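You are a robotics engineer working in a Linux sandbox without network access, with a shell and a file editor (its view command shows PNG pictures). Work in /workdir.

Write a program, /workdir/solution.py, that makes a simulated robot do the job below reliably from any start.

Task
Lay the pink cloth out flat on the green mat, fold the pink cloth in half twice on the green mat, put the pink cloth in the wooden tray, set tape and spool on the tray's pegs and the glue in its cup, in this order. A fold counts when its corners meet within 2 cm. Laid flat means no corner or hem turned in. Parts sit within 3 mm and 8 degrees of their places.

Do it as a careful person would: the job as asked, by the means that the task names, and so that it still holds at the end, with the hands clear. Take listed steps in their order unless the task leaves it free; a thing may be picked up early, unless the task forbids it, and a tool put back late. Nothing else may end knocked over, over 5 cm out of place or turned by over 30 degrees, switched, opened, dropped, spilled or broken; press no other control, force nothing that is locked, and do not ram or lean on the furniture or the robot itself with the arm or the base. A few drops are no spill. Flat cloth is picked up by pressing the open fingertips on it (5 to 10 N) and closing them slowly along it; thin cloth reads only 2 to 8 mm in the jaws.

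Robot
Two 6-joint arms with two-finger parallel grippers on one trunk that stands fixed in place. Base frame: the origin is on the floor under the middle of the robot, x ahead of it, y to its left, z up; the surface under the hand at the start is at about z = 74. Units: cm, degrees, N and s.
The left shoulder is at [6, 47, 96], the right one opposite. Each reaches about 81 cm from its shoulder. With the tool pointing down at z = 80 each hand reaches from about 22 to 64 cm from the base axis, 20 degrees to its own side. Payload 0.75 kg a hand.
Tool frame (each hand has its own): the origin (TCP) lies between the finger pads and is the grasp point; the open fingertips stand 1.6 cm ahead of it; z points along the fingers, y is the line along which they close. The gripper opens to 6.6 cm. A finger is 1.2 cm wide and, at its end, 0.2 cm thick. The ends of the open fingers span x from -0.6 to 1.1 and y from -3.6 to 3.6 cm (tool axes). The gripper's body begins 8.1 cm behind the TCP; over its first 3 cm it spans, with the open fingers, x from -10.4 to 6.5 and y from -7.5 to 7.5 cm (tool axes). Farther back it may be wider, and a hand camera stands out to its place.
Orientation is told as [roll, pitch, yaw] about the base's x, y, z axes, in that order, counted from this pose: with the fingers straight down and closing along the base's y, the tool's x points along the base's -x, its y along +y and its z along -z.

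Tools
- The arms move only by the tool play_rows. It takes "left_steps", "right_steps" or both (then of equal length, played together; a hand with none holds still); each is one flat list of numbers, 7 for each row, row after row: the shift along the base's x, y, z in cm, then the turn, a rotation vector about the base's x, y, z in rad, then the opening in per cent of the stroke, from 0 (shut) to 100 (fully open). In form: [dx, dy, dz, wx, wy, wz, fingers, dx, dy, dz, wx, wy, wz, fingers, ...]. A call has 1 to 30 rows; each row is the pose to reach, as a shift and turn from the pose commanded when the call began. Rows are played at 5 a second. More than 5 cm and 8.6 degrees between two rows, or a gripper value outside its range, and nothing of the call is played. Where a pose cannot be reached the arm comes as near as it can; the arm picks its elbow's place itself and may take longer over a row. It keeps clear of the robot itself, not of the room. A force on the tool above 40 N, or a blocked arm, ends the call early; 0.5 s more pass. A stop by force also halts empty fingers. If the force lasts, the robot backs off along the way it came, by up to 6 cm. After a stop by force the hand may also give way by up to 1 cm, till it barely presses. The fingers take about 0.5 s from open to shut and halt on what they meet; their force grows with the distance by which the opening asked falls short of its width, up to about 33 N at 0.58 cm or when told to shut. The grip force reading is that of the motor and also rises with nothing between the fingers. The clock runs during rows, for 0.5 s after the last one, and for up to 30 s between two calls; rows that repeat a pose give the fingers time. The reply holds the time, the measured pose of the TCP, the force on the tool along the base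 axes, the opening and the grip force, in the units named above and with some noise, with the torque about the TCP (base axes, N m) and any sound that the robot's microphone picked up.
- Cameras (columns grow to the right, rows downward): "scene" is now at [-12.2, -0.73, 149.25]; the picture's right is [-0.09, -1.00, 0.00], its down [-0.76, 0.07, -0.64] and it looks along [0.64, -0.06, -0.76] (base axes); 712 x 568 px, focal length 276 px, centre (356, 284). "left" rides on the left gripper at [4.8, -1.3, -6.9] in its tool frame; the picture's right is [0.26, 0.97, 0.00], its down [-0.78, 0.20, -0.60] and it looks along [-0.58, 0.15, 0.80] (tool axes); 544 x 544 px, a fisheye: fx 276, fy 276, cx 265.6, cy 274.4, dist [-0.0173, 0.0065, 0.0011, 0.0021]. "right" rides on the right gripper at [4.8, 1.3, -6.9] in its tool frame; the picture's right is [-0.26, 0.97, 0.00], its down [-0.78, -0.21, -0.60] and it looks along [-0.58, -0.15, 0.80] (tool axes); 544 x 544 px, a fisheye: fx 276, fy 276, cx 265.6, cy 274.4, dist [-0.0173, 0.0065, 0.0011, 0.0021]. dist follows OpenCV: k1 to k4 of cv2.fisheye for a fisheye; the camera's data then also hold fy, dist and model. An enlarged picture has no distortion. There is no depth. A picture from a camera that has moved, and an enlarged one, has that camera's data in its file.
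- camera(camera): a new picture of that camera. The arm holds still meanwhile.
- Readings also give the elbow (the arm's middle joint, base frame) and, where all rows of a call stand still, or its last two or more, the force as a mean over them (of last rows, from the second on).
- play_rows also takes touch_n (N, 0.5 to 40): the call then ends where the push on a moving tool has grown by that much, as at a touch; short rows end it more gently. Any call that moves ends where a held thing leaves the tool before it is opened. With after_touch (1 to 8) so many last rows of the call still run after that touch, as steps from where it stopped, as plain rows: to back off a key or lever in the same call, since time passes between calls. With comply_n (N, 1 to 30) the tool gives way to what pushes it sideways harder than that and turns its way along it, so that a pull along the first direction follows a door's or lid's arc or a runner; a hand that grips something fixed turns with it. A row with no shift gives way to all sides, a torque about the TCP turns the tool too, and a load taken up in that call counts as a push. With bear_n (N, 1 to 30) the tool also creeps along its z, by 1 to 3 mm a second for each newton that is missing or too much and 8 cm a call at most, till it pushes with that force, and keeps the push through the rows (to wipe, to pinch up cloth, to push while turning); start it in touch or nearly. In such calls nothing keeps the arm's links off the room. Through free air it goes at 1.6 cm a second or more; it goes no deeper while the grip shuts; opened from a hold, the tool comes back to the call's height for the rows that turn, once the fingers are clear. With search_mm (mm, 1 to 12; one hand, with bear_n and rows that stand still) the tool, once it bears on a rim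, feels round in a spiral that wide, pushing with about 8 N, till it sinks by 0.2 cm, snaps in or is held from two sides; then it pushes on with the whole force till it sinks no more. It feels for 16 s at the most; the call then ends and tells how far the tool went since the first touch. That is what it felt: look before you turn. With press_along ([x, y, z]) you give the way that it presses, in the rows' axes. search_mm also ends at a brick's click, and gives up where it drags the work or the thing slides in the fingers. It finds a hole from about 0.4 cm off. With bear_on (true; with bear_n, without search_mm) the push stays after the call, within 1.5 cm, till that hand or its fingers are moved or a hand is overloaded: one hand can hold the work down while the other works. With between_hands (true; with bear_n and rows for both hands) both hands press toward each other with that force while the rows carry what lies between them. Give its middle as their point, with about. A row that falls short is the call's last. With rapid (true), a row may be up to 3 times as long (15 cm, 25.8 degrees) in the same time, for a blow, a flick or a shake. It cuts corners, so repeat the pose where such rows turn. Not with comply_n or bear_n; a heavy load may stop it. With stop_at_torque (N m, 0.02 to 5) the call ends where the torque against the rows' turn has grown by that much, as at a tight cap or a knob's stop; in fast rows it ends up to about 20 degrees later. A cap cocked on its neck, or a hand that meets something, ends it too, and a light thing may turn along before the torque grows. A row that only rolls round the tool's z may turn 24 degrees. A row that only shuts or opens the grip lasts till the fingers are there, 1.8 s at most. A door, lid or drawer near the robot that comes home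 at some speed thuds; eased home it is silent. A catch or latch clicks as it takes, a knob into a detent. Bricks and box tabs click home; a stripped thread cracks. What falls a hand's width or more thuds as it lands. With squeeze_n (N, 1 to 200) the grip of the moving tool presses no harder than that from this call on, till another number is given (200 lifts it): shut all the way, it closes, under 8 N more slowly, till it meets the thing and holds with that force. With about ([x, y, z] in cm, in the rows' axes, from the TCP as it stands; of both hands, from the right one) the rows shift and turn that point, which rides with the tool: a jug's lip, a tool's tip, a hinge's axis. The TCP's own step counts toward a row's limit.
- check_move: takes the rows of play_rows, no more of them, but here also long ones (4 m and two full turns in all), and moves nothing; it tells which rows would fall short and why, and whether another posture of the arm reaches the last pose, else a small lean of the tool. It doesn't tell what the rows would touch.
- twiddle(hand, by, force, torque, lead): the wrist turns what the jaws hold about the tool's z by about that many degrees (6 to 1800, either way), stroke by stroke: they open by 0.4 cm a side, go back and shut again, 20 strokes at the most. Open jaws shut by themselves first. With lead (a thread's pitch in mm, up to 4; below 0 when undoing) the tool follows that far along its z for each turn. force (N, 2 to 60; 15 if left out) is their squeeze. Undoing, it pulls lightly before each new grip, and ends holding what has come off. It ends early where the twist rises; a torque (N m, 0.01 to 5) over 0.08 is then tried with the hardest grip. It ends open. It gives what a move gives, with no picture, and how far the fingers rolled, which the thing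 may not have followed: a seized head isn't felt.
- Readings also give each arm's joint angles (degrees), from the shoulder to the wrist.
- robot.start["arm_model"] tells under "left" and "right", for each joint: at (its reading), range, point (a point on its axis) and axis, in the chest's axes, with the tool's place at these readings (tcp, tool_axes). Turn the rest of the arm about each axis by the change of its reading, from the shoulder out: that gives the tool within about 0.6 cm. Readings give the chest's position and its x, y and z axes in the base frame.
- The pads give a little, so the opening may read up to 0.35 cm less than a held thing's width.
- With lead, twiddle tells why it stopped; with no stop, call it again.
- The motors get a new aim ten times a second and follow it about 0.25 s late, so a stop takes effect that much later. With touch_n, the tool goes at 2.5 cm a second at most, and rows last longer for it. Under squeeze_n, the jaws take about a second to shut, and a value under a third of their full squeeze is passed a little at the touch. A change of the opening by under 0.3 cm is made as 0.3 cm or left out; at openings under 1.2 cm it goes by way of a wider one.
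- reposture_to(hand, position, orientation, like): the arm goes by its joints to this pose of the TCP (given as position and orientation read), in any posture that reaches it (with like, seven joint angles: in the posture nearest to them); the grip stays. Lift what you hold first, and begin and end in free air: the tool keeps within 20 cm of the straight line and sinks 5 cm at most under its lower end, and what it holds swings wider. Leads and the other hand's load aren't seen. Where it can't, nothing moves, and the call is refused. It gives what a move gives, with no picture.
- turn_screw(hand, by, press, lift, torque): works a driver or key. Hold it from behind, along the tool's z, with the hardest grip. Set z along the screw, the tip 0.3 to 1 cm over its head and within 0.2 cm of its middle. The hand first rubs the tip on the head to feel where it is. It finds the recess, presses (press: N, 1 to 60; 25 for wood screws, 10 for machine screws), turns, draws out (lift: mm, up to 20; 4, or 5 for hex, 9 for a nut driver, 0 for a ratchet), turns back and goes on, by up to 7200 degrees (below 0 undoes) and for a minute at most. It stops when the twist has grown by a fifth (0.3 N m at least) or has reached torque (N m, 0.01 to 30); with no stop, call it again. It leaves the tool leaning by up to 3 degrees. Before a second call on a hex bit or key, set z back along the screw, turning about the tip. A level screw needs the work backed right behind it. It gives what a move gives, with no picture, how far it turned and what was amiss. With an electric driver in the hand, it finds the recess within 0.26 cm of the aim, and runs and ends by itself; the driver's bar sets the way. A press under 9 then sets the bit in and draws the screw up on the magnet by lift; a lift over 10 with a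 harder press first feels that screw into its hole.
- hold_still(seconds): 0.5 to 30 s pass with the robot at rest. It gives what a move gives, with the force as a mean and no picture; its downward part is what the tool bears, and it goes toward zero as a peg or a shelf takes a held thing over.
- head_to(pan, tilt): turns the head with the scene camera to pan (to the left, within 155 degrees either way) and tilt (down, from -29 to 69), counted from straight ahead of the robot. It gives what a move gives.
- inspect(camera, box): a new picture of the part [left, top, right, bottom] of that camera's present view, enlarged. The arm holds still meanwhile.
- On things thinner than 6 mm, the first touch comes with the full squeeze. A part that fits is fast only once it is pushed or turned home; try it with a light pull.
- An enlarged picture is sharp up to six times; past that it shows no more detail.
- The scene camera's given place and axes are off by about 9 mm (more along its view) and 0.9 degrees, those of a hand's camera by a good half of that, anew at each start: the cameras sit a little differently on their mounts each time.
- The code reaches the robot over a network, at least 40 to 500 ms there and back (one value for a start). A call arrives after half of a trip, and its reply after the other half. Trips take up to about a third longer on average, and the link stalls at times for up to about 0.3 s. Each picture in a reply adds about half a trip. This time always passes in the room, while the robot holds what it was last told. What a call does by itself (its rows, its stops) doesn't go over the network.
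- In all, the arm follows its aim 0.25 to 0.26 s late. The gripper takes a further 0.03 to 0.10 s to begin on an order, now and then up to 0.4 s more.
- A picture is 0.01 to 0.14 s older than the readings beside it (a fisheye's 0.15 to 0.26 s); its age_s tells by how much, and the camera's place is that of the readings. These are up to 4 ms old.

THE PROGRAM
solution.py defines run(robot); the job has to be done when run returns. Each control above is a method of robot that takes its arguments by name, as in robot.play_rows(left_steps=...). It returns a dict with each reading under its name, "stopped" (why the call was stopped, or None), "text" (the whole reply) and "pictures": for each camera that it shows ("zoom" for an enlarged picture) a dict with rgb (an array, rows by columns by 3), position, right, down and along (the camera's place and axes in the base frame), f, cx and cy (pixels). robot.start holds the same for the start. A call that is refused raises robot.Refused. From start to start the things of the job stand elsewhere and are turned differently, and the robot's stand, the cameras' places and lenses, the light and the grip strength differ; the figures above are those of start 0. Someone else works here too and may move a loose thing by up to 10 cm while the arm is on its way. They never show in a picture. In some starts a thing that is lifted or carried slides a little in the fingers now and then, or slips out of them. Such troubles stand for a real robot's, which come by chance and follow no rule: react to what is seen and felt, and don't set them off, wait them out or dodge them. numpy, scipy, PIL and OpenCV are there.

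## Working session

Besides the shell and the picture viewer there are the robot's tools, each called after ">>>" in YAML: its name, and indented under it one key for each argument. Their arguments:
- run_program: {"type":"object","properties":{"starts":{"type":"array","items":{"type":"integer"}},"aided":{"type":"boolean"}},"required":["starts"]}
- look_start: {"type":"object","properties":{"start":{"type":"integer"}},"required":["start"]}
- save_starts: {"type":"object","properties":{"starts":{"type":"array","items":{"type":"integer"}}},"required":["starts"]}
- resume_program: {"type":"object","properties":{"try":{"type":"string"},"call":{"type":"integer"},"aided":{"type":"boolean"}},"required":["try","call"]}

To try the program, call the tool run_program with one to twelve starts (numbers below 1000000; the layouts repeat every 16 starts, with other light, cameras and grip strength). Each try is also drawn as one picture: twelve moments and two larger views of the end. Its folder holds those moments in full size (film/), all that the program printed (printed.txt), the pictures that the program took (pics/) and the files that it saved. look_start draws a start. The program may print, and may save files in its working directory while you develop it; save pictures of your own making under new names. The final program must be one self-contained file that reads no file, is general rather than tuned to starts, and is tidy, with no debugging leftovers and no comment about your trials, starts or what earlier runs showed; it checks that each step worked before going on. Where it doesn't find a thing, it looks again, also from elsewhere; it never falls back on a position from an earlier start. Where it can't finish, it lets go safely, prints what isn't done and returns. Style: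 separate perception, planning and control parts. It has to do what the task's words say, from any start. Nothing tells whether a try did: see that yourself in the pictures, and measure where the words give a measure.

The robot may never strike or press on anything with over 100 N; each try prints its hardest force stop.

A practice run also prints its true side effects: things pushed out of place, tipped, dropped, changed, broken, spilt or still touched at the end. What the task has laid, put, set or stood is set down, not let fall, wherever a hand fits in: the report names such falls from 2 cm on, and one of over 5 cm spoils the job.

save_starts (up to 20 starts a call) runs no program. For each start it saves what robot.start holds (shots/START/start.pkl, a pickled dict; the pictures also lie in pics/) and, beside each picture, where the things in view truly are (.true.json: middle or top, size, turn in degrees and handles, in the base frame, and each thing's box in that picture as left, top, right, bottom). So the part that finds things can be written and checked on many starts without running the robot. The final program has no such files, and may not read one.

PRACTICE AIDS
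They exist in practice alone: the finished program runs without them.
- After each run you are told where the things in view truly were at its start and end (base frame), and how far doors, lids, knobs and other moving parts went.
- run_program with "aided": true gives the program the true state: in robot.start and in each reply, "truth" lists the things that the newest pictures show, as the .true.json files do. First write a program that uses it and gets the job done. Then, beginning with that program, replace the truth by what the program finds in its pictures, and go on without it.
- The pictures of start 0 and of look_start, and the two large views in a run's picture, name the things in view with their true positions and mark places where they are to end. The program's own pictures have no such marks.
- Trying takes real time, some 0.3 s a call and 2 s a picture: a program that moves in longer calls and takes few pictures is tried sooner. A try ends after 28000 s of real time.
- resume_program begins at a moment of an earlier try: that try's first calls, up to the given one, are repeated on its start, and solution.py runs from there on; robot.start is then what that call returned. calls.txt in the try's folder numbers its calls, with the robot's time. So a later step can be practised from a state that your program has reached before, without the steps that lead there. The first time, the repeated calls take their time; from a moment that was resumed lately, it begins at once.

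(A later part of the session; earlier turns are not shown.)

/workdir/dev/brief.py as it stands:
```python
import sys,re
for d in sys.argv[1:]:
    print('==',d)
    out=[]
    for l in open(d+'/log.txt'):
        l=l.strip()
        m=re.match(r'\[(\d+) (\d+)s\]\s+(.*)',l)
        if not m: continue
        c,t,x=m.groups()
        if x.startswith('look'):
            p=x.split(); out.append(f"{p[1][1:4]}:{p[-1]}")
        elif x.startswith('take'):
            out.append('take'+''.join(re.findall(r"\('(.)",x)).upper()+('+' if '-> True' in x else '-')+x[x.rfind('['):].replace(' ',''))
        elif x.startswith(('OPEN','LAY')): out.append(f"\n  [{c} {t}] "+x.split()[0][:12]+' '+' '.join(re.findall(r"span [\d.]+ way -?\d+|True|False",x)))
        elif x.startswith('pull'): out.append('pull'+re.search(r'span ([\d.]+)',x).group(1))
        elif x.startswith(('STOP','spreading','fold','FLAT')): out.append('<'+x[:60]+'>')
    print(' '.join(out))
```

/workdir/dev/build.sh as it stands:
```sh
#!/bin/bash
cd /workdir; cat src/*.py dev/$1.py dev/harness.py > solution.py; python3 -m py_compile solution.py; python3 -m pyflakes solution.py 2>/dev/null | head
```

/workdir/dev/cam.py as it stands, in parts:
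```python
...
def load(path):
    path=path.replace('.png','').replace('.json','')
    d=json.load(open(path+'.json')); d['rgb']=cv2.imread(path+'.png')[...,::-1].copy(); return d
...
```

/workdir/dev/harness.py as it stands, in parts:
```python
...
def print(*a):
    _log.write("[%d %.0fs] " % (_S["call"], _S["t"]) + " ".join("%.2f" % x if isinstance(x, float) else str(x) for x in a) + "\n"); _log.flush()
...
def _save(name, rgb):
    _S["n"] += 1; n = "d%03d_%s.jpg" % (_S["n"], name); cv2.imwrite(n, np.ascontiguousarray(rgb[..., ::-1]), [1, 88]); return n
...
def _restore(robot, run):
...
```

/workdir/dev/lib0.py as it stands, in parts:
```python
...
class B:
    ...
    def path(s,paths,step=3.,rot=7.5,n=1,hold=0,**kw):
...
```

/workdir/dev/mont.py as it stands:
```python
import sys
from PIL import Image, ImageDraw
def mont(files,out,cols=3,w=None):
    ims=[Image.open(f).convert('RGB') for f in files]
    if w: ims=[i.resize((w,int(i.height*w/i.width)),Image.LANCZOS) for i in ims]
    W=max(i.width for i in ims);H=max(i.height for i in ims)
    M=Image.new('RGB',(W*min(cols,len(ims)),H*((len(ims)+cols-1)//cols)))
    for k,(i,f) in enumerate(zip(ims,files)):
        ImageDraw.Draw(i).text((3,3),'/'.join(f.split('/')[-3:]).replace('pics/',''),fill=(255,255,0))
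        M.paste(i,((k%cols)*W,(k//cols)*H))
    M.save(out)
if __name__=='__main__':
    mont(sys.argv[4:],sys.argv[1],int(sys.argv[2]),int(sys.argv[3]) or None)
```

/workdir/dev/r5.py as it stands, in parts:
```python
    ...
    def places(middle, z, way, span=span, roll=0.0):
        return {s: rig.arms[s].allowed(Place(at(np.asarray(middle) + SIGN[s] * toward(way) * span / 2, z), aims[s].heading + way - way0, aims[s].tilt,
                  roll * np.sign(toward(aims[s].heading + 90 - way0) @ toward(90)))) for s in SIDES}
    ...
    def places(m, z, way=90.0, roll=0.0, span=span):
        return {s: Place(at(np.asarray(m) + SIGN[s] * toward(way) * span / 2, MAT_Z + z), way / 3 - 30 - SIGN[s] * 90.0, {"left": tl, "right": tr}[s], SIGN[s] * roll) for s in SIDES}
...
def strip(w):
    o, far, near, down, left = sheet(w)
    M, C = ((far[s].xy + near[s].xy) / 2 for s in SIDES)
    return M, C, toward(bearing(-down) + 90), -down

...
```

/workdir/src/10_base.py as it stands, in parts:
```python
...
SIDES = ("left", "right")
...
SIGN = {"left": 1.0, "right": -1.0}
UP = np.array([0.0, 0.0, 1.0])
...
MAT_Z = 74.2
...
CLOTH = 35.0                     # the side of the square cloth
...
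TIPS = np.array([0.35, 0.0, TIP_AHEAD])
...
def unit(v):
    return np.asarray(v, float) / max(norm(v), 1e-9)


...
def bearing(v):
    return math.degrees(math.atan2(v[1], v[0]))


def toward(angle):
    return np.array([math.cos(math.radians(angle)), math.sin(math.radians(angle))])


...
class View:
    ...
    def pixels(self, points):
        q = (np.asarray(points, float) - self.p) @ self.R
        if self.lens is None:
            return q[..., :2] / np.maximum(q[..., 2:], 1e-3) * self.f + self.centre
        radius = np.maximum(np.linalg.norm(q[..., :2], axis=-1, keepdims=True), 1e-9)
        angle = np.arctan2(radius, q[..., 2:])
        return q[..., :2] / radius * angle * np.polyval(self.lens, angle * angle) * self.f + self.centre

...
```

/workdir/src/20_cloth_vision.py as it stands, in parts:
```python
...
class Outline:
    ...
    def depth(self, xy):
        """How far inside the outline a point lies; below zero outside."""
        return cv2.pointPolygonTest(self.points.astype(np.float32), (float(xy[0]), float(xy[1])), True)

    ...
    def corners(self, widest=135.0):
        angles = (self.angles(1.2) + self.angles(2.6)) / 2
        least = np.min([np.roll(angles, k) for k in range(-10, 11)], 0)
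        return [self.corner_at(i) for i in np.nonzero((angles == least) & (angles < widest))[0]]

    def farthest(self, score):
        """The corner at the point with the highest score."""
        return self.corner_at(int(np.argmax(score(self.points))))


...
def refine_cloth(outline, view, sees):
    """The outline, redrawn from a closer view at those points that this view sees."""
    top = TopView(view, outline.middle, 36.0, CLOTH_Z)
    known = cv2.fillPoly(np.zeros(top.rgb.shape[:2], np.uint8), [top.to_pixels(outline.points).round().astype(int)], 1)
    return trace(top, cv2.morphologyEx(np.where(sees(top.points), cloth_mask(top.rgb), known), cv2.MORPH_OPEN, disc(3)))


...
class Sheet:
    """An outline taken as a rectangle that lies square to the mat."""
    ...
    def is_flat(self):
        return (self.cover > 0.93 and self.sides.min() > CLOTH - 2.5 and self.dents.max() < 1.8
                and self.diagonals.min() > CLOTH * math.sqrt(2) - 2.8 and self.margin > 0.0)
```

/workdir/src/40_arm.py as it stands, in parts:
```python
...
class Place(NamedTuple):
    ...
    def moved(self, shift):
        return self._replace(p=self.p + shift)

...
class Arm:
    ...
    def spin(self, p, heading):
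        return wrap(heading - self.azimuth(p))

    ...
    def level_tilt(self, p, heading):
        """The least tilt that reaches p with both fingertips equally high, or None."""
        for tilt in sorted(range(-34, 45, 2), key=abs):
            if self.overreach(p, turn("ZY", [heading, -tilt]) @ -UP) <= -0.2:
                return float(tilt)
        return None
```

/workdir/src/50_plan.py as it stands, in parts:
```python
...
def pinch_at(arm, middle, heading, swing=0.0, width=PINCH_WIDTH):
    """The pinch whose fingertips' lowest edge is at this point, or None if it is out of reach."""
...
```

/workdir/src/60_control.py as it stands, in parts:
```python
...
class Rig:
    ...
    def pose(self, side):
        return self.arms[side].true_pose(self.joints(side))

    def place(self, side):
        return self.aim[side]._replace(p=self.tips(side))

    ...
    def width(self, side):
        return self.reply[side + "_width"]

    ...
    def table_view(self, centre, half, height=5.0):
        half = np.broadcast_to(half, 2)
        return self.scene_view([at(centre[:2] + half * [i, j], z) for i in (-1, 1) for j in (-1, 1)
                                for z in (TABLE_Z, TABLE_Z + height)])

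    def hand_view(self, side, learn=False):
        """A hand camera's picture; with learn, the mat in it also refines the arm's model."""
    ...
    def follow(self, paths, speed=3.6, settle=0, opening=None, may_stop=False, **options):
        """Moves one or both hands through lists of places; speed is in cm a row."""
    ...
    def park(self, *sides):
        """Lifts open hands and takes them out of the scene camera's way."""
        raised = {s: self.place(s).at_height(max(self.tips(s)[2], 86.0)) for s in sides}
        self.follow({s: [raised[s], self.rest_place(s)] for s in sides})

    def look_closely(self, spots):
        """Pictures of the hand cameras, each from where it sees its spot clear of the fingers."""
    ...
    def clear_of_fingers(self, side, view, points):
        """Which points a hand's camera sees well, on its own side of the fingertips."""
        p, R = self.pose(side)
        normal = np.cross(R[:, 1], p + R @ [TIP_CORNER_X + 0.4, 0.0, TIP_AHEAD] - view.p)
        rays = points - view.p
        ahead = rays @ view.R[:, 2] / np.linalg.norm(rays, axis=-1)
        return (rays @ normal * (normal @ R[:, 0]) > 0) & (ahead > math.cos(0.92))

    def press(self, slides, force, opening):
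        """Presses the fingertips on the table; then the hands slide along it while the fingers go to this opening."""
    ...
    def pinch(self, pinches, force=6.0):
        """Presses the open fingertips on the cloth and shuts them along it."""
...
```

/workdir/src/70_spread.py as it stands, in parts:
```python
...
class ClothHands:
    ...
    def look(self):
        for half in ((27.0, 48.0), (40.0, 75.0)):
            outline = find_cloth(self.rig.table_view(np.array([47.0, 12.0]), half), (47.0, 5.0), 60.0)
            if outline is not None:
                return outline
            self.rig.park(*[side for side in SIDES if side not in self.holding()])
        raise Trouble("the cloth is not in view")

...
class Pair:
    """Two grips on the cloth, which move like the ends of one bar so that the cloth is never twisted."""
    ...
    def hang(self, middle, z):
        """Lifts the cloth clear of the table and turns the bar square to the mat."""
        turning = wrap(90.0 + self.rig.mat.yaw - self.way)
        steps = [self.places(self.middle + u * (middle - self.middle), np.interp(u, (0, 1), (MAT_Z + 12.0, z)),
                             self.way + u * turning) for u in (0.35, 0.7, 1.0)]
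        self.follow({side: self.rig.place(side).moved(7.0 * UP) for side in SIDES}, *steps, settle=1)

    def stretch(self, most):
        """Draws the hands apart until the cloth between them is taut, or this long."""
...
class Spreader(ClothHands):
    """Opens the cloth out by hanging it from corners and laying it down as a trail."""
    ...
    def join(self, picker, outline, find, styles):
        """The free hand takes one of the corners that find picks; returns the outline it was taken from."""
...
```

View /workdir/runs/044_start6/d007_glue.jpg

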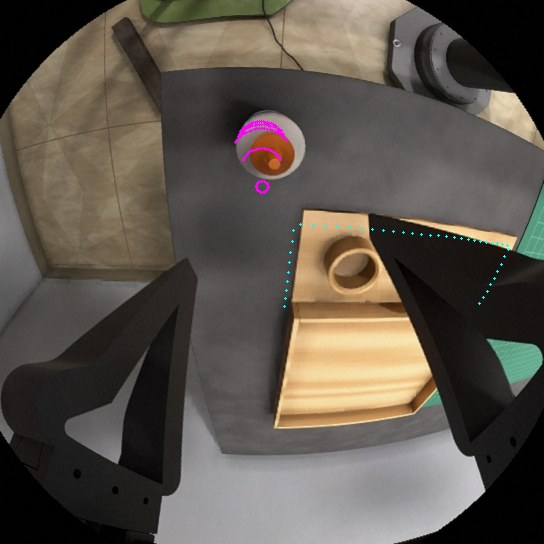

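```bash
cd /workdir; grep -n "^def " dev/r4.py dev/r3.py; sed -n 1,110p dev/r4.py | cut -c1-260
```

```text
dev/r4.py:2:def edge_pinch(arm, point, inward, width=6.0, off=0.6, side=None):
dev/r4.py:12:def fold_path(w, targets, apex, roll=0.0, z=1.0):
dev/r4.py:21:def both(rig, *shifts, **k):
dev/r4.py:24:def fold1(w, kind, inset=1.8, width=6.0):
dev/r4.py:60:def tilted(arm, middle, heading, tilt, swing, width):
dev/r4.py:64:def sheet(w):
dev/r4.py:68:def inboard(w, inset=8.0, width=6.0, roll=0.0, z=1.5):
dev/r4.py:80:def diag_pinch(arm, corner, inward, width):
dev/r4.py:83:def layfold(w, width=5.0):
dev/r4.py:97:def twist(w, width=5.0):
dev/r4.py:106:def hv(rig, side, name="hv"):
dev/r4.py:110:def study(w, width=6.0, inset=1.8):
dev/r4.py:123:def gaps():
dev/r4.py:127:def mid1(w, inset=1.6, end=47.0, roll=30.0, drag=6.0):
dev/r4.py:146:def mid2(w, drag=6.0, roll=30.0, force=8.0, shift=0.0):
dev/r4.py:159:def bar(rig):
dev/r4.py:166:def go2(rig, *steps, **k):
dev/r4.py:169:def mid2b(w, head=180.0, tilt=-15.0, force=8.0, inset=(1.8, 1.8), way=120.0, end=(46.0, -4.0), drag=6.0, roll=25.0):
dev/r4.py:183:def xpin(arm, point, inward, depth, off=0.8):
dev/r4.py:186:def flip2(w, depth=5.4, force=8.0, s="right", apex=10.0, roll=0.0, z=1.5, shift=0.0, pics=False):
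dev/r4.py:202:def study2(w, inset=1.0, force=8.0, width=6.0, tilt=0.0, s="right", ops=(4.0, 2.0, 1.0, 0.0), **k):
dev/r4.py:212:def scoop(w, roll=45.0, force=5.0, width=3.0, inset=2.0, steps=(2.0, 2.0, 2.0)):
dev/r4.py:225:def scoop1(w, s, point, way, roll=35.0, width=3.5, run=4.0, force=2.0, front=1, pics=True, rise=0.0):
dev/r4.py:240:def flip3(w, inset=3.0, s="right"):
dev/r4.py:248:def carry(w, u=0.5, roll=40.0, run=4.5, rise=0.0, drag=6.0, s="right"):
dev/r4.py:259:def run(robot):
dev/r3.py:2:def edge_pinch(arm, point, inward, width=6.0, off=0.6):
dev/r3.py:12:def fold_path(w, targets, apex, roll=0.0, back=None, z=1.0):
dev/r3.py:21:def fold1(w, variant):
dev/r3.py:49:def fold2(w, variant):
dev/r3.py:61:def run(robot):

def edge_pinch(arm, point, inward, width=6.0, off=0.6, side=None):
    """Across an edge; the inner finger stays where it is."""
    opts = []
    for rank, swing in enumerate(ACROSS_EDGE):
        c = toward(bearing(inward) + swing - np.sign(swing) * 90.0)
        outer = point - inward * off
        p = pinch_at(arm, outer + c * width / 2, bearing(inward) + swing, swing, width)
        if p: opts.append((5.0 * rank + abs(p.place.tilt) + 0.2 * abs(arm.spin(point, p.place.heading)), rank, p._replace(slide=c * width / 2)))
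    return min(opts)[2] if opts else None

def fold_path(w, targets, apex, roll=0.0, z=1.0):
    rig = w.rig; paths = {}
    for s, (xy, heading) in targets.items():
        a = rig.place(s); way = unit(a.p[:2] - xy)
        r = roll * np.sign(way @ toward(heading + 90)) if abs(way @ toward(heading + 90)) > .8 else 0.0
        t = roll * np.sign(way @ toward(heading)) if abs(way @ toward(heading)) > .8 else 0.0
        paths[s] = [Place(at(a.p[:2] + u * (xy - a.p[:2]), MAT_Z + z + h * apex), a.heading + u * wrap(heading - a.heading), a.tilt * (1 - u) + u * t, u * r) for u, h in ((0.15, 0.5), (0.4, 1.0), (0.6, 1.0), (0.85, 0.45), (1.0, 0.0))]
    rig.follow(paths, speed=2.0, settle=2)

def both(rig, *shifts, **k):
    rig.follow({s: [rig.place(s).moved(x) for x in shifts] for s in SIDES}, **k)

def fold1(w, kind, inset=1.8, width=6.0):
    rig = w.rig; o = w.look(); sh = Sheet(o, rig.mat); fl, nl, nr, fr = sh.corners
    far = {"left": fl, "right": fr}; near = {"left": nl, "right": nr}
    down = unit(nl.xy + nr.xy - fl.xy - fr.xy); left = unit(fl.xy - fr.xy); L = width - 0.6
    if kind in "BC":
        ok = w.take(o, near, lambda s, c: edge_pinch(rig.arms[s], c.xy - SIGN[s] * left * inset, -down, width))
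    else:
        ok = w.take(o, far, lambda s, c: edge_pinch(rig.arms[s], c.xy - SIGN[s] * left * inset, down, width))
    if not ok: return
    if kind == "B":
        pair = Pair(rig, o); y = pair.middle[1]; x0 = 28.0
        pair.hang(np.array([x0, y]), MAT_Z + 33.0); print("span", pair.span)
        pair.follow(pair.places(np.array([x0 - 3, y]), MAT_Z + 32.0), settle=4)
        pair.follow(pair.places(np.array([x0 + 26, y]), MAT_Z + 9.0), speed=2.0)
        o = w.look(); sh = Sheet(o, rig.mat); near = {"left": sh.corners[1], "right": sh.corners[2]}
        mid = (near["left"].xy + near["right"].xy) / 2; way = bearing(near["left"].xy - near["right"].xy); down = toward(way + 90); q = mid - down * L
        pair.follow(pair.places(q - down * 11, MAT_Z + 10.0, way), pair.places(q - down * 3, MAT_Z + 4.0, way), pair.places(q, MAT_Z + 1.0, way), speed=2.0, settle=1)
        w.look()
        rig.press({s: down * width / 2 for s in SIDES}, 3.0, width)
        w.release(*SIDES); w.look(); return
    if kind == "C":
        fold_path(w, {s: (far[s].xy - SIGN[s] * left * inset + down * L, w.grips[s].place.heading) for s in SIDES}, 10.0, 0.0, z=1.5)
        w.look(); rig.fingers(SIDES, 4.0); w.look(); both(rig, at(-down * 2, 0.3), at(-down * 5, 1.0), speed=1.0)
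        w.release(*SIDES); w.look(); return
    t = {s: (near[s].xy - SIGN[s] * left * inset - down * L, bearing(down) + 90 * np.sign(w.grips[s].swing)) for s in SIDES}
    fold_path(w, t, 10.0, 0.0, z=1.0); w.look()
    if kind == "A":
        rig.fingers(SIDES, 5.0); w.look()
        rig.follow({s: [Place(at(t[s][0] + down * d, MAT_Z + 0.6), t[s][1]) for d in (1, 8.5)] for s in SIDES}, speed=0.7); print([rig.tips(s) for s in SIDES]); w.look()
        both(rig, 5 * UP)
        spots = {s: Place(at(t[s][0] - down * 2.0, MAT_Z + 1.0), t[s][1]) for s in SIDES}
        rig.follow({s: [p.moved(4 * UP), p.moved(3 * UP), p] for s, p in spots.items()}, opening=0.3, speed=2.0, settle=1)
        rig.press({s: down * 3.3 for s in SIDES}, 2.0, 6.6)
    w.release(*SIDES); w.look()


def tilted(arm, middle, heading, tilt, swing, width):
    edge = turn("ZY", [heading, -tilt]) @ TOOL_DOWN @ [0.55 * np.clip(tilt / 6.0, -1.0, 1.0), 0.0, 0.0]
    return Pinch(Place(at(middle, MAT_Z) - edge, heading, tilt), middle, width, swing)

def sheet(w):
    o = w.look(); fl, nl, nr, fr = Sheet(o, w.rig.mat).corners
    return o, {"left": fl, "right": fr}, {"left": nl, "right": nr}, unit(nl.xy + nr.xy - fl.xy - fr.xy), unit(fl.xy - fr.xy + nl.xy - nr.xy)

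def inboard(w, inset=8.0, width=6.0, roll=0.0, z=1.5):
    rig = w.rig; o, far, near, down, left = sheet(w); L = width - 0.6
    ok = w.take(o, near, lambda s, c: tilted(rig.arms[s], c.xy - SIGN[s] * left * inset - down * (width / 2 - 0.6), bearing(-SIGN[s] * left), 24.0, 0, width)._replace(slide=-down * width / 2))
    if not ok: return
    paths = {}
    for s in SIDES:
        a = rig.place(s); xy = far[s].xy - SIGN[s] * left * inset + down * L
        paths[s] = [a._replace(p=at(a.p[:2] + u * (xy - a.p[:2]), MAT_Z + z + h * 10)) for u, h in ((0.15, 0.5), (0.4, 1.0), (0.6, 1.0), (0.85, 0.45), (1.0, 0.0))]
    rig.follow(paths, speed=2.0, settle=2)
    w.look(); rig.fingers(SIDES, 4.0); w.look(); both(rig, at(-down * 2, 0.3), at(-down * 5, 1.0), speed=1.0)
    w.release(*SIDES); w.look()

def diag_pinch(arm, corner, inward, width):
    return pinch_at(arm, corner.xy + inward * (width / 2 + 1.2), bearing(inward), 0.0, width)

def layfold(w, width=5.0):
    rig = w.rig; o, far, near, down, left = sheet(w)
    ok = w.take(o, near, lambda s, c: diag_pinch(rig.arms[s], c, unit(-down - SIGN[s] * left), width))
    if not ok: return
    pair = Pair(rig, o); y = pair.middle[1]; x0 = 27.0; g = (width / 2 + 1.2) * 0.707
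    pair.hang(np.array([x0, y]), MAT_Z + 38.0); print("span", pair.span); pair.stretch(30.0); print("span", pair.span)
    pair.follow(pair.places(np.array([x0 - 3, y]), MAT_Z + 37.0), settle=4)
    pair.follow(pair.places(np.array([x0 + 26, y]), MAT_Z + 11.0), speed=2.0)
    o, far, near, down, left = sheet(w)
    mid = (near["left"].xy + near["right"].xy) / 2; way = bearing(near["left"].xy - near["right"].xy); down = toward(way + 90); q = mid - down * g
    pair.follow(pair.places(q - down * 13, MAT_Z + 12.0, way), pair.places(q - down * 3, MAT_Z + 4.0, way), pair.places(q, MAT_Z + 0.8, way), speed=2.0, settle=1)
    w.look(); rig.fingers(SIDES, 3.0); both(rig, 5 * UP)
    w.release(*SIDES); w.look()

def twist(w, width=5.0):
    rig = w.rig; o, far, near, down, left = sheet(w)
    ok = w.take(o, near, lambda s, c: diag_pinch(rig.arms[s], c, unit(-down - SIGN[s] * left), width))
    if not ok: return
    g = (width / 2 + 1.2) * 0.707; span = Pair(rig, o).span; mid = (far["left"].xy + far["right"].xy) / 2 + down * g
    fold_path(w, {s: (mid + SIGN[s] * left * span / 2, bearing(down - SIGN[s] * left)) for s in SIDES}, 13.0, 0.0, z=1.0)
    w.look(); rig.fingers(SIDES, 3.0); both(rig, 5 * UP)
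    w.release(*SIDES); w.look()

def hv(rig, side, name="hv"):
    v = rig.hand_view(side); p, R = rig.pose(side); u = v.pixels(p + R @ TIPS).round().astype(int)
    _save(name + side[0], v.rgb[max(u[1] - 170, 0):u[1] + 130, max(u[0] - 170, 0):u[0] + 170])

def study(w, width=6.0, inset=1.8):
```

```bash
cd /workdir; python3 -c "
import json
d=json.load(open('shots/7/pics/000_scene.true.json')) if __import__('os').path.exists('shots/7/pics/000_scene.true.json') else None
print(json.dumps(d)[:2500])
"; ls shots/7/pics; ls runs | tr '\n' ' '
```

```text
{"time_s": 0.0, "things": [{"name": "pink cloth", "centre": [47.5, 32.1, 76.5], "corners": [[46.6, 22.0, 74.4], [58.6, 30.6, 74.1], [53.0, 40.3, 75.9], [36.7, 33.5, 74.3]], "top_z": 81.6, "own_corners": [[36.7, 33.5, 74.3], [43.6, 27.7, 74.1], [43.6, 23.8, 74.6], [50.9, 37.3, 74.1]], "lies_open": 0.2, "box": [166, 318, 238, 384]}, {"name": "green mat", "top": [49.0, -10.0, 74.2], "size": [46.0, 46.0], "yaw": -90.0}, {"name": "wooden tray", "top": [56.0, -47.0, 74.5], "size": [24.0, 24.0], "yaw": -90.0}, {"name": "narrow green tape roll", "centre": [29.9, -39.7, 74.8], "size": [5.4, 5.4, 1.6], "yaw": -175.0, "tilt": 0, "foot_top_z": [74.0, 75.6], "box": [465, 360, 488, 382]}, {"name": "copper wire spool", "centre": [30.6, -46.9, 76.0], "size": [3.8, 3.8, 4.0], "yaw": 172.0, "tilt": 0, "foot_top_z": [74.0, 78.0], "box": [493, 352, 513, 373]}, {"name": "small white glue bottle", "centre": [30.0, -54.9, 78.7], "size": [3.4, 3.4, 9.4], "yaw": -167.0, "tilt": 0, "foot_top_z": [74.0, 83.4], "box": [524, 343, 546, 371]}, {"name": "wooden tray", "centre": [51.5, -47.0, 75.7], "size": [25.0, 34.0, 3.5], "yaw": -90.0, "tilt": 0, "foot_top_z": [74.0, 77.5], "box": [416, 264, 537, 360]}]}
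000_left.json
000_left.png
000_left.true.json
000_right.json
000_right.png
000_right.true.json
000_scene.json
000_scene.png
000_scene.true.json
002_start0 003_start0 003_start1 003_start2 003_start4 004_start3 004_start5 004_start8 005_start3 005_start5 006_start0 006_start1 006_start2 006_start3 006_start4 006_start5 007_start3 008_start0 008_start1 008_start2 008_start3 008_start4 008_start5 008_start6 008_start7 009_start0 009_start1 009_start10 009_start11 009_start2 009_start3 009_start4 009_start5 009_start6 009_start7 009_start8 009_start9 010_start7 011_start7 012_start7 013_start7 014_start7 015_start7 016_start7 017_start7 018_start7 019_start7 020_start7 021_start7 022_start7 023_start7 024_start7 025_start7 026_start7 027_start7 028_start7 029_start7 030_start7 031_start7 032_start7 033_start7 034_start7 035_start7 036_start7 037_start7 038_start7 039_start7 040_start7 041_start7 042_start0 042_start1 042_start3 042_start9 043_start0 043_start1 043_start4 043_start5 043_start7 043_start8 044_start10 044_start11 044_start12 044_start13 044_start14 044_start15 044_start2 044_start3 044_start4 044_start5 044_start6 044_start9 
```

```bash
cd /workdir; python3 dev/brief.py runs/009_start{0,1,2,3,4,5,6,7,8,9,10,11} | cut -c1-230
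```

```text
== runs/009_start0
001:0.23 takeL+[0.27,6.61] 
  [22 43] OPEN_FROM_CO  003:0.34 takeR+[0.27,0.23] 
  [32 77] LAY_FROM_SID span 36.3 way 49 False 005:0.42 takeR+[0.27,1.03] 
  [43 107] LAY_FLAT span 26.0 way 50 True 007:0.87 
  [50 130] LAY_FROM_HEM  takeLR-[0.23,0.0] 010:0.82 
  [61 152] LAY_FROM_HEM  takeLR+[0.3,0.19] 
  [68 167] LAY_FLAT span 22.5 way 89 True pull23.7 pull24.6 013:0.82 
  [77 195] LAY_FROM_HEM  takeLR+[0.23,0.3] 
  [83 210] LAY_FLAT span 23.8 way 93 True pull25.2 016:0.85 
  [91 235] LAY_FROM_HEM  takeLR+[0.23,0.27] 
  [97 250] LAY_FLAT span 23.8 way 90 True pull25.6 019:0.89 
  [105 275] LAY_FROM_HEM  takeLR+[0.19,0.19] 
  [111 290] LAY_FLAT span 24.0 way 89 True pull25.4 022:0.90 
  [119 315] LAY_FROM_HEM  takeLR+[0.19,0.19] 
  [126 331] LAY_FLAT span 23.6 way 87 True pull24.6 025:0.89
== runs/009_start1
001:0.23 takeL+[0.25,6.59] 
  [22 38] OPEN_FROM_CO  003:0.39 takeR+[5.96,0.22] 
  [34 75] OPEN_FROM_CO  005:0.24 takeL+[0.15,0.22] 
  [43 99] LAY_FROM_SID span 33.6 way 125 False 007:0.43 takeL+[0.22,0.22] 
  [54 134] LAY_FLAT span 27.1 way 145 True 009:0.95 
  [61 155] LAY_FROM_HEM  takeLR+[0.2,0.22] 
  [67 168] LAY_FLAT span 24.3 way 94 True pull25.3 012:0.84 
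  [75 191] LAY_FROM_HEM  takeLR+[0.2,0.24] 
  [81 204] LAY_FLAT span 21.6 way 92 True pull23.0 pull25.0 015:0.76 takeR+[5.96,0.27] 
  [96 251] OPEN_FROM_CO  017:0.30 takeL+[0.31,0.25] 
  [105 280] LAY_FROM_SID span 23.6 way 128 False 019:0.28 takeL+[0.21,0.24] 
  [115 310] LAY_FLAT span 32.0 way 114 True 021:0.35 takeR+[6.01,0.18]
== runs/009_start2
001:0.26 <STOP stopped in row 13 (left hand): the held thing left the > takeL+[0.55,6.57] 
  [22 36] OPEN_FROM_CO  003:0.25 takeR-[6.02,0.0] 005:0.27 takeL+[0.22,5.96] 
  [43 104] OPEN_FROM_CO  007:0.37 takeR+[6.01,0.36] 
  [54 136] OPEN_FROM_CO  009:0.40 takeL+[0.21,0.34] 
  [63 166] LAY_FROM_SID span 25.6 way 114 False 011:0.45 takeL-[6.59,0.35] 013:0.48 takeL+[0.2,0.35] 
  [78 202] LAY_FLAT span 19.9 way 161 True pull20.5 015:0.68 
  [86 229] LAY_FROM_HEM  takeLR+[0.22,0.41] 
  [93 250] LAY_FLAT span 16.9 way 89 False pull17.1 018:0.70 takeR+[5.98,0.29] 
  [107 294] OPEN_FROM_CO  020:0.32 takeL+[0.25,6.01] 
  [118 326] OPEN_FROM_CO  022:0.34 takeR+[0.27,0.31] 
  [126 354] LAY_FROM_SID span 23.7 way 55 False 024:0.34 takeR+[0.41,1.23] 
  [137 382] LAY_FLAT span 37.2 way 65 True 026:0.36 takeL+[0.24,5.96]
== runs/009_start3
001:0.19 takeL+[0.22,6.56] 
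  [22 39] OPEN_FROM_CO  003:0.33 takeR+[6.02,0.24] 
  [34 79] OPEN_FROM_CO  005:0.33 takeL+[0.28,0.24] 
  [43 108] LAY_FROM_SID span 27.6 way 121 False 007:0.36 takeL+[0.16,0.22] 
  [53 135] LAY_FLAT span 24.7 way 133 True pull25.5 009:0.80 
  [61 160] LAY_FROM_HEM  takeLR+[0.18,0.32] 
  [67 174] LAY_FLAT span 22.3 way 95 True pull24.1 pull26.2 012:0.80 takeR+[5.98,0.32] 
  [81 219] OPEN_FROM_CO  014:0.29 takeL+[0.24,6.02] 
  [91 254] OPEN_FROM_CO  016:0.35 takeR+[0.24,0.16] 
  [100 280] LAY_FROM_SID span 37.8 way 55 False 018:0.48 takeR+[0.22,0.2] 
  [111 313] LAY_FLAT span 27.3 way 43 True 020:0.80 
  [118 336] LAY_FROM_HEM  takeLR+[0.22,0.18] 
  [125 352] LAY_FLAT span 21.4 way 89 True pull22.4 023:0.83
== runs/009_start4
001:0.27 takeL+[0.29,6.59] 
  [23 37] OPEN_FROM_CO  003:0.28 takeR+[6.01,0.29] 
  [35 70] OPEN_FROM_CO  005:0.34 takeL+[0.29,0.25] 
  [44 99] LAY_FROM_SID span 23.9 way 112 False 007:0.75 008:0.79 
  [51 116] LAY_FROM_HEM  takeLR+[0.22,0.22] 
  [57 129] LAY_FLAT span 25.4 way 94 True 011:0.77 takeR+[6.05,0.22] 
  [70 166] OPEN_FROM_CO  013:0.32 takeL+[0.29,5.98] 
  [82 203] OPEN_FROM_CO  015:0.43 takeR+[0.29,0.22] 
  [90 227] LAY_FROM_SID span 23.1 way 53 False 017:0.62 takeR+[0.29,0.25] 
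  [101 257] LAY_FLAT span 27.9 way 23 True 019:0.71 
  [108 278] LAY_FROM_HEM  takeLR+[0.22,0.22] 
  [115 292] LAY_FLAT span 24.1 way 94 True pull25.2 022:0.62 takeR+[5.98,0.32] 
  [128 331] OPEN_FROM_CO  024:0.33 takeL+[0.32,0.32] 
  [137 359] LAY_FROM_SID span 28.2 way 118 False 026:0.40 takeL+[0.4,0.29] 
  [148 390] LAY_FLAT span 22.7 way 138 True pull22.5 028:0.77
== runs/009_start5
001:0.27 takeL+[0.77,6.59] 
  [22 37] OPEN_FROM_CO  003:0.26 takeR+[5.98,0.19] 
  [33 75] OPEN_FROM_CO  005:0.37 takeL+[0.29,0.19] 
  [42 104] LAY_FROM_SID span 36.0 way 122 False 007:0.47 takeL+[0.22,0.19] 
  [53 136] LAY_FLAT span 29.8 way 130 True 009:0.85 
  [60 158] LAY_FROM_HEM  takeLR+[0.22,0.26] 
  [66 172] LAY_FLAT span 26.8 way 83 True 012:0.86 
  [73 194] LAY_FROM_HEM  takeLR+[0.19,0.19] 
  [79 208] LAY_FLAT span 25.4 way 93 True 015:0.82 
  [86 229] LAY_FROM_HEM  takeLR+[0.19,0.19] 
  [92 243] LAY_FLAT span 22.0 way 94 True pull23.4 pull23.8 018:0.76 takeL+[0.22,5.95] 
  [106 287] OPEN_FROM_CO  020:0.38 takeR+[0.22,0.16] 
  [115 312] LAY_FROM_SID span 29.3 way 59 False 022:0.54 takeR+[0.22,0.26] 
  [126 345] LAY_FLAT span 24.8 way 29 True pull25.4 024:0.84
== runs/009_start6
001:0.23 takeL+[0.23,6.6] 
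  [23 48] OPEN_FROM_CO  003:0.24 takeR+[6.01,0.16] 
  [34 80] OPEN_FROM_CO  005:0.27 takeL+[0.3,0.16] 
  [42 108] LAY_FROM_SID span 30.6 way 130 False 007:0.35 takeL+[0.21,0.16] 
  [53 141] LAY_FLAT span 28.7 way 121 True 009:0.91 
  [60 164] LAY_FROM_HEM  takeLR+[0.2,0.2] 
  [67 179] LAY_FLAT span 25.3 way 86 True 012:0.69 takeR+[5.97,0.16] 
  [80 220] OPEN_FROM_CO  014:0.32 takeL+[0.34,0.16] 
  [89 251] LAY_FROM_SID span 28.7 way 125 False 016:0.63 takeL+[0.26,0.16] 
  [100 283] LAY_FLAT span 21.7 way 161 True pull22.6 018:0.84 
  [108 309] LAY_FROM_HEM  takeLR+[0.16,0.2] 
  [115 326] LAY_FLAT span 22.9 way 94 False pull24.3 pull25.3 021:0.78 takeL+[0.2,5.96]
== runs/009_start7
001:0.20 takeL+[0.21,6.6] 
  [22 37] OPEN_FROM_CO  003:0.28 takeR+[5.98,0.26] 
  [33 79] OPEN_FROM_CO  005:0.29 takeL+[0.21,0.26] 
  [41 107] LAY_FROM_SID span 36.8 way 132 False 007:0.54 takeL+[0.21,0.23] 
  [52 139] LAY_FLAT span 27.2 way 137 True 009:0.96 <FLAT> 010:0.96 takeLR+[0.18,0.21] <fold1 ('X', 6.0, 30) True> 013:0.45 016:0.45 017:0.45 <fold2 width 0.34> 018:0.22 020:0.24
== runs/009_start8
001:0.24 takeL+[0.34,6.6] 
  [22 39] OPEN_FROM_CO  003:0.31 takeR+[6.04,1.05] 
  [33 71] OPEN_FROM_CO  005:0.35 takeL+[0.22,1.05] 
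  [41 99] LAY_FROM_SID span 23.6 way 119 False 007:0.67 008:0.71 
  [48 118] LAY_FROM_HEM  takeLR+[0.22,0.25] 
  [55 137] LAY_FLAT span 23.9 way 71 True pull24.8 011:0.80 
  [63 161] LAY_FROM_HEM  takeLR+[0.22,0.43] 
  [70 175] LAY_FLAT span 22.8 way 91 True pull22.8 014:0.78 takeL+[0.22,5.95] 
  [84 217] OPEN_FROM_CO  016:0.32 takeR+[0.22,0.22] 
  [93 245] LAY_FROM_SID span 28.4 way 56 False 018:0.67 takeR+[0.22,0.25] 
  [104 280] LAY_FLAT span 27.1 way 30 True 020:0.94 
  [111 302] LAY_FROM_HEM  takeLR+[0.22,0.19] 
  [118 316] LAY_FLAT span 26.7 way 84 True 023:0.89 
  [125 337] LAY_FROM_HEM  takeLR-[0.22,0.09] 026:0.83
== runs/009_start9
001:0.26 takeL+[0.81,6.6] 
  [22 35] OPEN_FROM_CO  003:0.29 takeR+[6.04,0.19] 
  [34 73] OPEN_FROM_CO  005:0.33 takeL+[0.19,0.19] 
  [43 102] LAY_FROM_SID span 35.3 way 127 False 007:0.44 takeL+[0.19,0.19] 
  [54 134] LAY_FLAT span 19.7 way 137 True pull21.1 pull22.5 pull22.6 009:0.96 
  [64 164] LAY_FROM_HEM  takeLR+[0.19,0.22] 
  [70 177] LAY_FLAT span 25.4 way 97 True 012:0.78 takeR+[5.95,0.22] 
  [82 216] OPEN_FROM_CO  014:0.32 takeL+[0.25,0.22] 
  [91 245] LAY_FROM_SID span 27.4 way 121 False 016:0.38 takeL+[0.15,0.19] 
  [102 273] LAY_FLAT span 27.1 way 133 True 018:0.87 
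  [109 295] LAY_FROM_HEM  takeLR+[0.19,0.22] 
  [115 308] LAY_FLAT span 24.8 way 86 True pull25.4 021:0.83 
  [123 332] LAY_FROM_HEM  takeLR+[0.9,0.19] 
  [129 346] LAY_FLAT span 22.9 way 90 True pull24.0 024:0.85
== runs/009_start10
001:0.28 takeL+[0.62,6.59] 
  [22 37] OPEN_FROM_CO  003:0.29 takeR+[6.02,0.35] 
  [34 72] OPEN_FROM_CO  005:0.34 takeL+[0.22,0.34] 
  [42 100] LAY_FROM_SID span 23.3 way 112 False 007:0.48 takeL+[0.34,0.34] 
  [53 133] LAY_FLAT span 20.6 way 158 True pull22.0 pull22.4 009:0.68 
  [62 161] LAY_FROM_HEM  takeLR+[0.18,0.3] 
  [68 181] LAY_FLAT span 24.0 way 100 True pull25.2 012:0.67 takeL+[0.21,6.02] 
  [81 224] OPEN_FROM_CO  014:0.40 takeR+[0.21,0.29] 
  [89 248] LAY_FROM_SID span 28.1 way 50 False 016:0.36 takeR+[0.21,0.19] 
  [99 279] LAY_FLAT span 25.2 way 65 True 018:0.46 
  [106 301] LAY_FROM_HEM  takeLR+[0.22,0.4] 
  [113 320] LAY_FLAT span 23.3 way 130 False pull23.9 021:0.49 takeL+[0.21,6.02]
== runs/009_start11
001:0.25 takeL+[0.68,6.59] 
  [22 44] OPEN_FROM_CO  003:0.30 takeR+[6.01,0.25] 
  [34 85] OPEN_FROM_CO  005:0.33 takeL+[0.29,0.25] 
  [42 116] LAY_FROM_SID span 24.4 way 126 False 007:0.43 takeL+[0.22,0.25] 
  [52 150] LAY_FLAT span 40.2 way 121 True 009:0.39 takeR+[6.01,0.22] 
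  [64 190] OPEN_FROM_CO  011:0.38 takeL+[0.29,0.22] 
  [73 221] LAY_FROM_SID span 26.1 way 122 False 013:0.32 takeL+[0.22,0.25] 
  [83 255] LAY_FLAT span 40.8 way 113 True 015:0.37 takeL-[6.59,5.98] 017:0.37 takeL+[0.32,5.98] 
  [101 309] OPEN_FROM_CO  019:0.32 takeR+[0.29,0.25] 
  [110 340] LAY_FROM_SID span 35.7 way 55 False 021:0.48 takeR+[0.29,0.25] 
  [121 373] LAY_FLAT span 24.2 way 42 True pull24.7 023:0.60
```

```bash
cd /workdir; python3 dev/mont.py /tmp/m.png 4 330 runs/009_start0/d007_scene.jpg runs/009_start1/d009_scene.jpg runs/009_start2/d015_scene.jpg runs/009_start3/d009_scene.jpg runs/009_start4/d008_scene.jpg runs/009_start5/d009_scene.jpg runs/009_start6/d009_scene.jpg runs/009_start7/d009_scene.jpg runs/009_start8/d008_scene.jpg runs/009_start9/d009_scene.jpg runs/009_start10/d009_scene.jpg runs/009_start8/d020_scene.jpg; grep -h "flat?" runs/009_start{1,7,9,6}/log.txt | awk '$6>0.88'
```

```text
[61 155s]   flat? False cover 0.946 sides [34.1 33.7 32.3 34.4] diag [46.8 48.3] dents [0.3 0.1 0.6 0. ] margin 0.7 hems [2.3, 3.4, 4.1, 5.9]
[59 161s]   flat? True cover 0.966 sides [35.3 34.1 33.  34.4] diag [48.7 48. ] dents [0.  0.6 0.5 0.2] margin 0.5 hems [2.1, 2.6, 5.3, 6.0]
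[64 164s]   flat? False cover 0.961 sides [34.6 33.8 34.1 34.3] diag [48.3 48.5] dents [0.3 0.7 0.  0.4] margin -1.6 hems [1.7, 2.7, 3.5, 3.6]
[60 164s]   flat? False cover 0.892 sides [29.8 33.8 32.1 33.8] diag [47.4 44.2] dents [0.3 0.8 0.3 0.2] margin 1.3 hems [3.8, 4.9, 6.7, 6.7]
```

View /tmp/m.png

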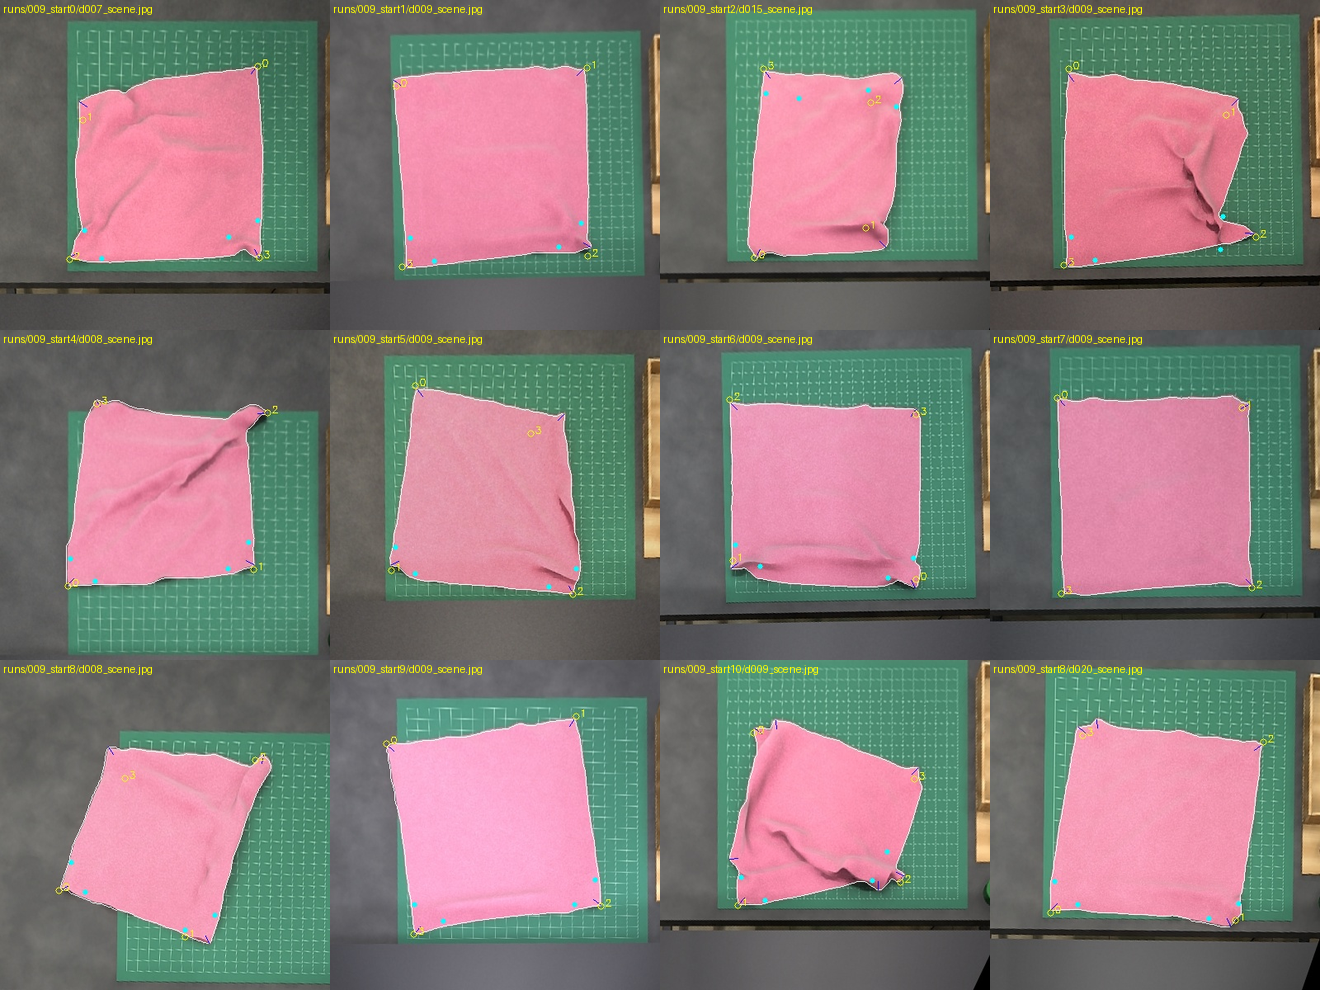

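```bash
cd /workdir; cat > dev/r6.py <<'EOF'

def hv(rig, side, name="hv"):
    v = rig.hand_view(side); p, R = rig.pose(side); u = v.pixels(p + R @ TIPS).round().astype(int)
    _save(name + side[0], v.rgb[max(u[1] - 170, 0):u[1] + 130, max(u[0] - 170, 0):u[0] + 170])

def wide(rig, name="wide", c=(45.0, -5.0), half=(24.0, 24.0), h=10.0):
    _save(name, cv2.resize(rig.table_view(np.array(c), half, h).rgb, None, fx=0.7, fy=0.7))

def hem_pinch(arm, outline, corner, along, inward, width, inset):
    spots = [corner + a * along + b * inward for a in np.arange(-1.0, 6.0, 0.25) for b in np.arange(-1.0, 4.0, 0.25)]
    def fits(p):
        q = p + (max(inset, 0.9) - inset) * inward
        return all(outline.depth(x + k * along) > 0.75 for x in (q, p + width * inward) for k in (-0.7, 0.7))
    spots = [p for p in spots if fits(p)]
    if not spots: return None
    outer = min(spots, key=lambda p: (p - corner) @ (along + inward))
    opts = [pinch_at(arm, outer + inward * width / 2, bearing(inward) + swing, swing, width) for swing in (90, -90)]
    opts = [p for p in opts if p]
    return min(opts, key=lambda p: abs(arm.spin(p.middle, p.place.heading)))._replace(slide=inward * width / 2)

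def relay(w, width=4.6, inset=0.9, xn=29.5, y=-5.5, x0=69.0, zl=3.5, pull=1.0, pics=False, speed=2.5, force=3.0, stretch=True):
    rig = w.rig; o = w.look(); sh = Sheet(o, rig.mat); sh.is_flat(); ends = {"left": sh.corners[1], "right": sh.corners[2]}
    left = unit(ends["left"].xy - ends["right"].xy); inward = toward(bearing(left) - 90)
    pins = {s: hem_pinch(rig.arms[s], o, ends[s].xy, -SIGN[s] * left, inward, width, inset) for s in SIDES}
    views = rig.look_closely({s: pins[s].place for s in SIDES})
    for s in SIDES:
        close = refine_cloth(o, views[s], lambda p: rig.clear_of_fingers(s, views[s], p))
        c = close.farthest(lambda p: p @ (SIGN[s] * left - inward))
        pins[s] = hem_pinch(rig.arms[s], close, c.xy, -SIGN[s] * left, inward, width, inset) or pins[s]
    rig.pinch(pins); w.grips.update(pins)
    rig.follow({s: [rig.place(s).moved(2.5 * UP)] for s in SIDES}, speed=1.5); print("widths", [rig.width(s) for s in SIDES])
    pair = Pair(rig, o); L = CLOTH - width - inset; print("span %.1f" % pair.span)
    pair.hang(np.array([45.0, y]), MAT_Z + L + 3.0)
    if stretch: pair.stretch(31.8)
    print("span %.1f" % pair.span)
    if pics: wide(rig, c=(45, -5), half=(10, 22), h=35.0)
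    x1 = xn + width + inset + pull
    pair.follow(pair.places(np.array([x0, y]), MAT_Z + L + 2.5), settle=4)
    low = pair.places(np.array([x1, y]), MAT_Z + 1.0)
    low = {s: p._replace(tilt=rig.arms[s].level_tilt(p.p + 2 * UP, p.heading) or 0.0) for s, p in low.items()}
    pair.follow(pair.places(np.array([x0 - 2, y]), MAT_Z + L - 1.0), {s: p.moved([5.0, 0, zl - 1 + 1.0]) for s, p in low.items()}, {s: p.moved([1.0, 0, zl - 1]) for s, p in low.items()}, low, speed=speed)
    if pics: wide(rig)
    rig.press({s: np.array([-width / 2 - pull, SIGN[s] * 0.3]) for s in SIDES}, force, width)
    if pics: hv(rig, "left"); hv(rig, "right")
    w.grips.clear(); rig.park(*SIDES)

def fin(w):
    Sheet(w.look(), w.rig.mat).is_flat()

def run(robot):
    q = open("/workdir/dev/queue").read().strip().split("\n"); open("/workdir/dev/queue", "w").write("\n".join(q[1:]))
    rig = _restore(robot, "009"); w = Spreader(rig); print(q[0]); eval(q[0])
EOF
dev/build.sh r6; echo 'relay(w,pics=True),relay(w,4.5,-0.7,pics=True),fin(w)' > dev/queue; sed -n 58,62p runs/009_start6/calls.txt | cut -c1-150
```

```text
58 159.9 s play_rows
59 163.7 s play_rows
60 163.9 s inspect
61 168.1 s play_rows
62 168.3 s camera
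```

>>> resume_program:
  try: "009_start6"
  call: 60
  aided: true

```text
start 6: the program ran to its end; ended at 243 s after 36 calls; force stops 0; side effects: none; picture: runs/045_start6/film.png
truly, at the start (base frame, cm): pink cloth middle [49.2, 29.6, 76.6], its own corners [[41.3, 37.7, 74.5], [43.7, 28.7, 74.2], [40.0, 22.9, 76.0], [56.9, 32.6, 74.1]], 23% lying open; green mat top [49.0, -10.0, 74.2], turned -90.0 degrees; wooden tray top [56.0, -47.0, 74.5], turned -90.0 degrees; narrow green tape roll middle [30.2, -39.7, 74.8], turned -180.0 degrees; copper wire spool middle [30.4, -46.4, 76.0], turned 176.0 degrees; small white glue bottle middle [28.7, -62.5, 78.7], turned 161.0 degrees; wooden tray middle [51.5, -47.0, 75.7], turned -90.0 degrees
truly, at the end (base frame, cm): pink cloth middle [44.4, -4.5, 74.4], its own corners [[33.7, -22.9, 74.3], [31.1, 11.6, 75.4], [60.8, 14.1, 74.1], [61.1, -19.9, 75.5]], 89% lying open; green mat top [49.0, -10.0, 74.2], turned -90.0 degrees; wooden tray top [56.0, -47.0, 74.5], turned -90.0 degrees; narrow green tape roll middle [30.2, -39.7, 74.8], turned -180.0 degrees; copper wire spool middle [30.4, -46.4, 76.0], turned 176.0 degrees; small white glue bottle middle [28.7, -62.5, 78.7], turned 161.0 degrees; wooden tray middle [51.5, -47.0, 75.7], turned -90.0 degrees
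```

```bash
cd /workdir; cut -c1-220 runs/045_start6/log.txt; python3 dev/mont.py /tmp/m.png 5 300 $(ls runs/045_start6/d*.jpg)
```

```text
[1 165s] relay(w,pics=True),relay(w,4.5,-0.7,pics=True),fin(w)
[2 165s]   look d001_scene.jpg cover 0.89 [[29.7, -22.2, 74.3], [33.2, 11.0, 74.9], [62.5, 11.6, 74.5], [59.7, -22.3, 75.5]] 0.91
[2 165s]   flat? False cover 0.892 sides [29.89 33.86 32.09 33.77] diag [47.44 44.21] dents [0.24 0.75 0.27 0.25] margin 1.3 hems [4.0, 4.6, 6.7, 6.7]
[7 179s]   pinch left [34.92 10.95] head -96 tilt 0 swing -90 err [ 1.34 -0.12  0.14] roll -0.0 w 0.51 F [-4.8, 5.4, 9.2]
[7 179s]   pinch right [ 32.18 -18.91] head 84 tilt 0 swing 90 err [ 1.6  -0.53  0.18] roll -0.2 w 0.65 F [-4.7, -1.6, 7.3]
[8 180s] widths [0.23, 0.2]
[8 180s] span 30.7
[10 186s]    pull ['left'] span 32.4 [[11.1, -12.4, 5.9], [-8.1, -4.8, -3.9]] [0.23, 0.2]
[10 186s] span 31.8
[19 205s]   look d008_scene.jpg cover 0.89 [[30.2, -24.5, 74.3], [31.6, 10.5, 74.7], [60.0, 13.3, 74.6], [60.6, -20.7, 75.5]] 0.91
[19 205s]   flat? False cover 0.892 sides [31.41 34.91 32.96 33.97] diag [48.72 45.48] dents [0.32 1.44 0.   0.41] margin -0.3 hems [2.4, 3.8, 4.5, 5.2]
[25 219s]   pinch left [30.32 10.4 ] head -89 tilt 0 swing -90 err [ 1.61 -0.82  0.1 ] roll 0.4 w 0.23 F [-5.6, 4.7, 9.0]
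[25 219s]   pinch right [ 31.   -21.37] head 91 tilt 0 swing 90 err [ 1.53 -0.09  0.17] roll 0.1 w 0.40 F [-5.4, -2.7, 7.4]
[26 220s] widths [0.23, 0.15]
[26 220s] span 32.5
[27 224s] span 31.8
[36 242s]   look d015_scene.jpg cover 0.88 [[33.7, -22.9, 74.3], [31.1, 11.6, 75.4], [60.8, 14.1, 74.1], [61.1, -19.9, 75.5]] 0.89
[36 242s]   flat? False cover 0.881 sides [29.24 34.95 31.52 33.47] diag [47.16 44.26] dents [0.1 0.  0.  0.4] margin -1.0 hems [2.9, 4.5, 6.6, 8.5]
[36 242s] real time 491
```

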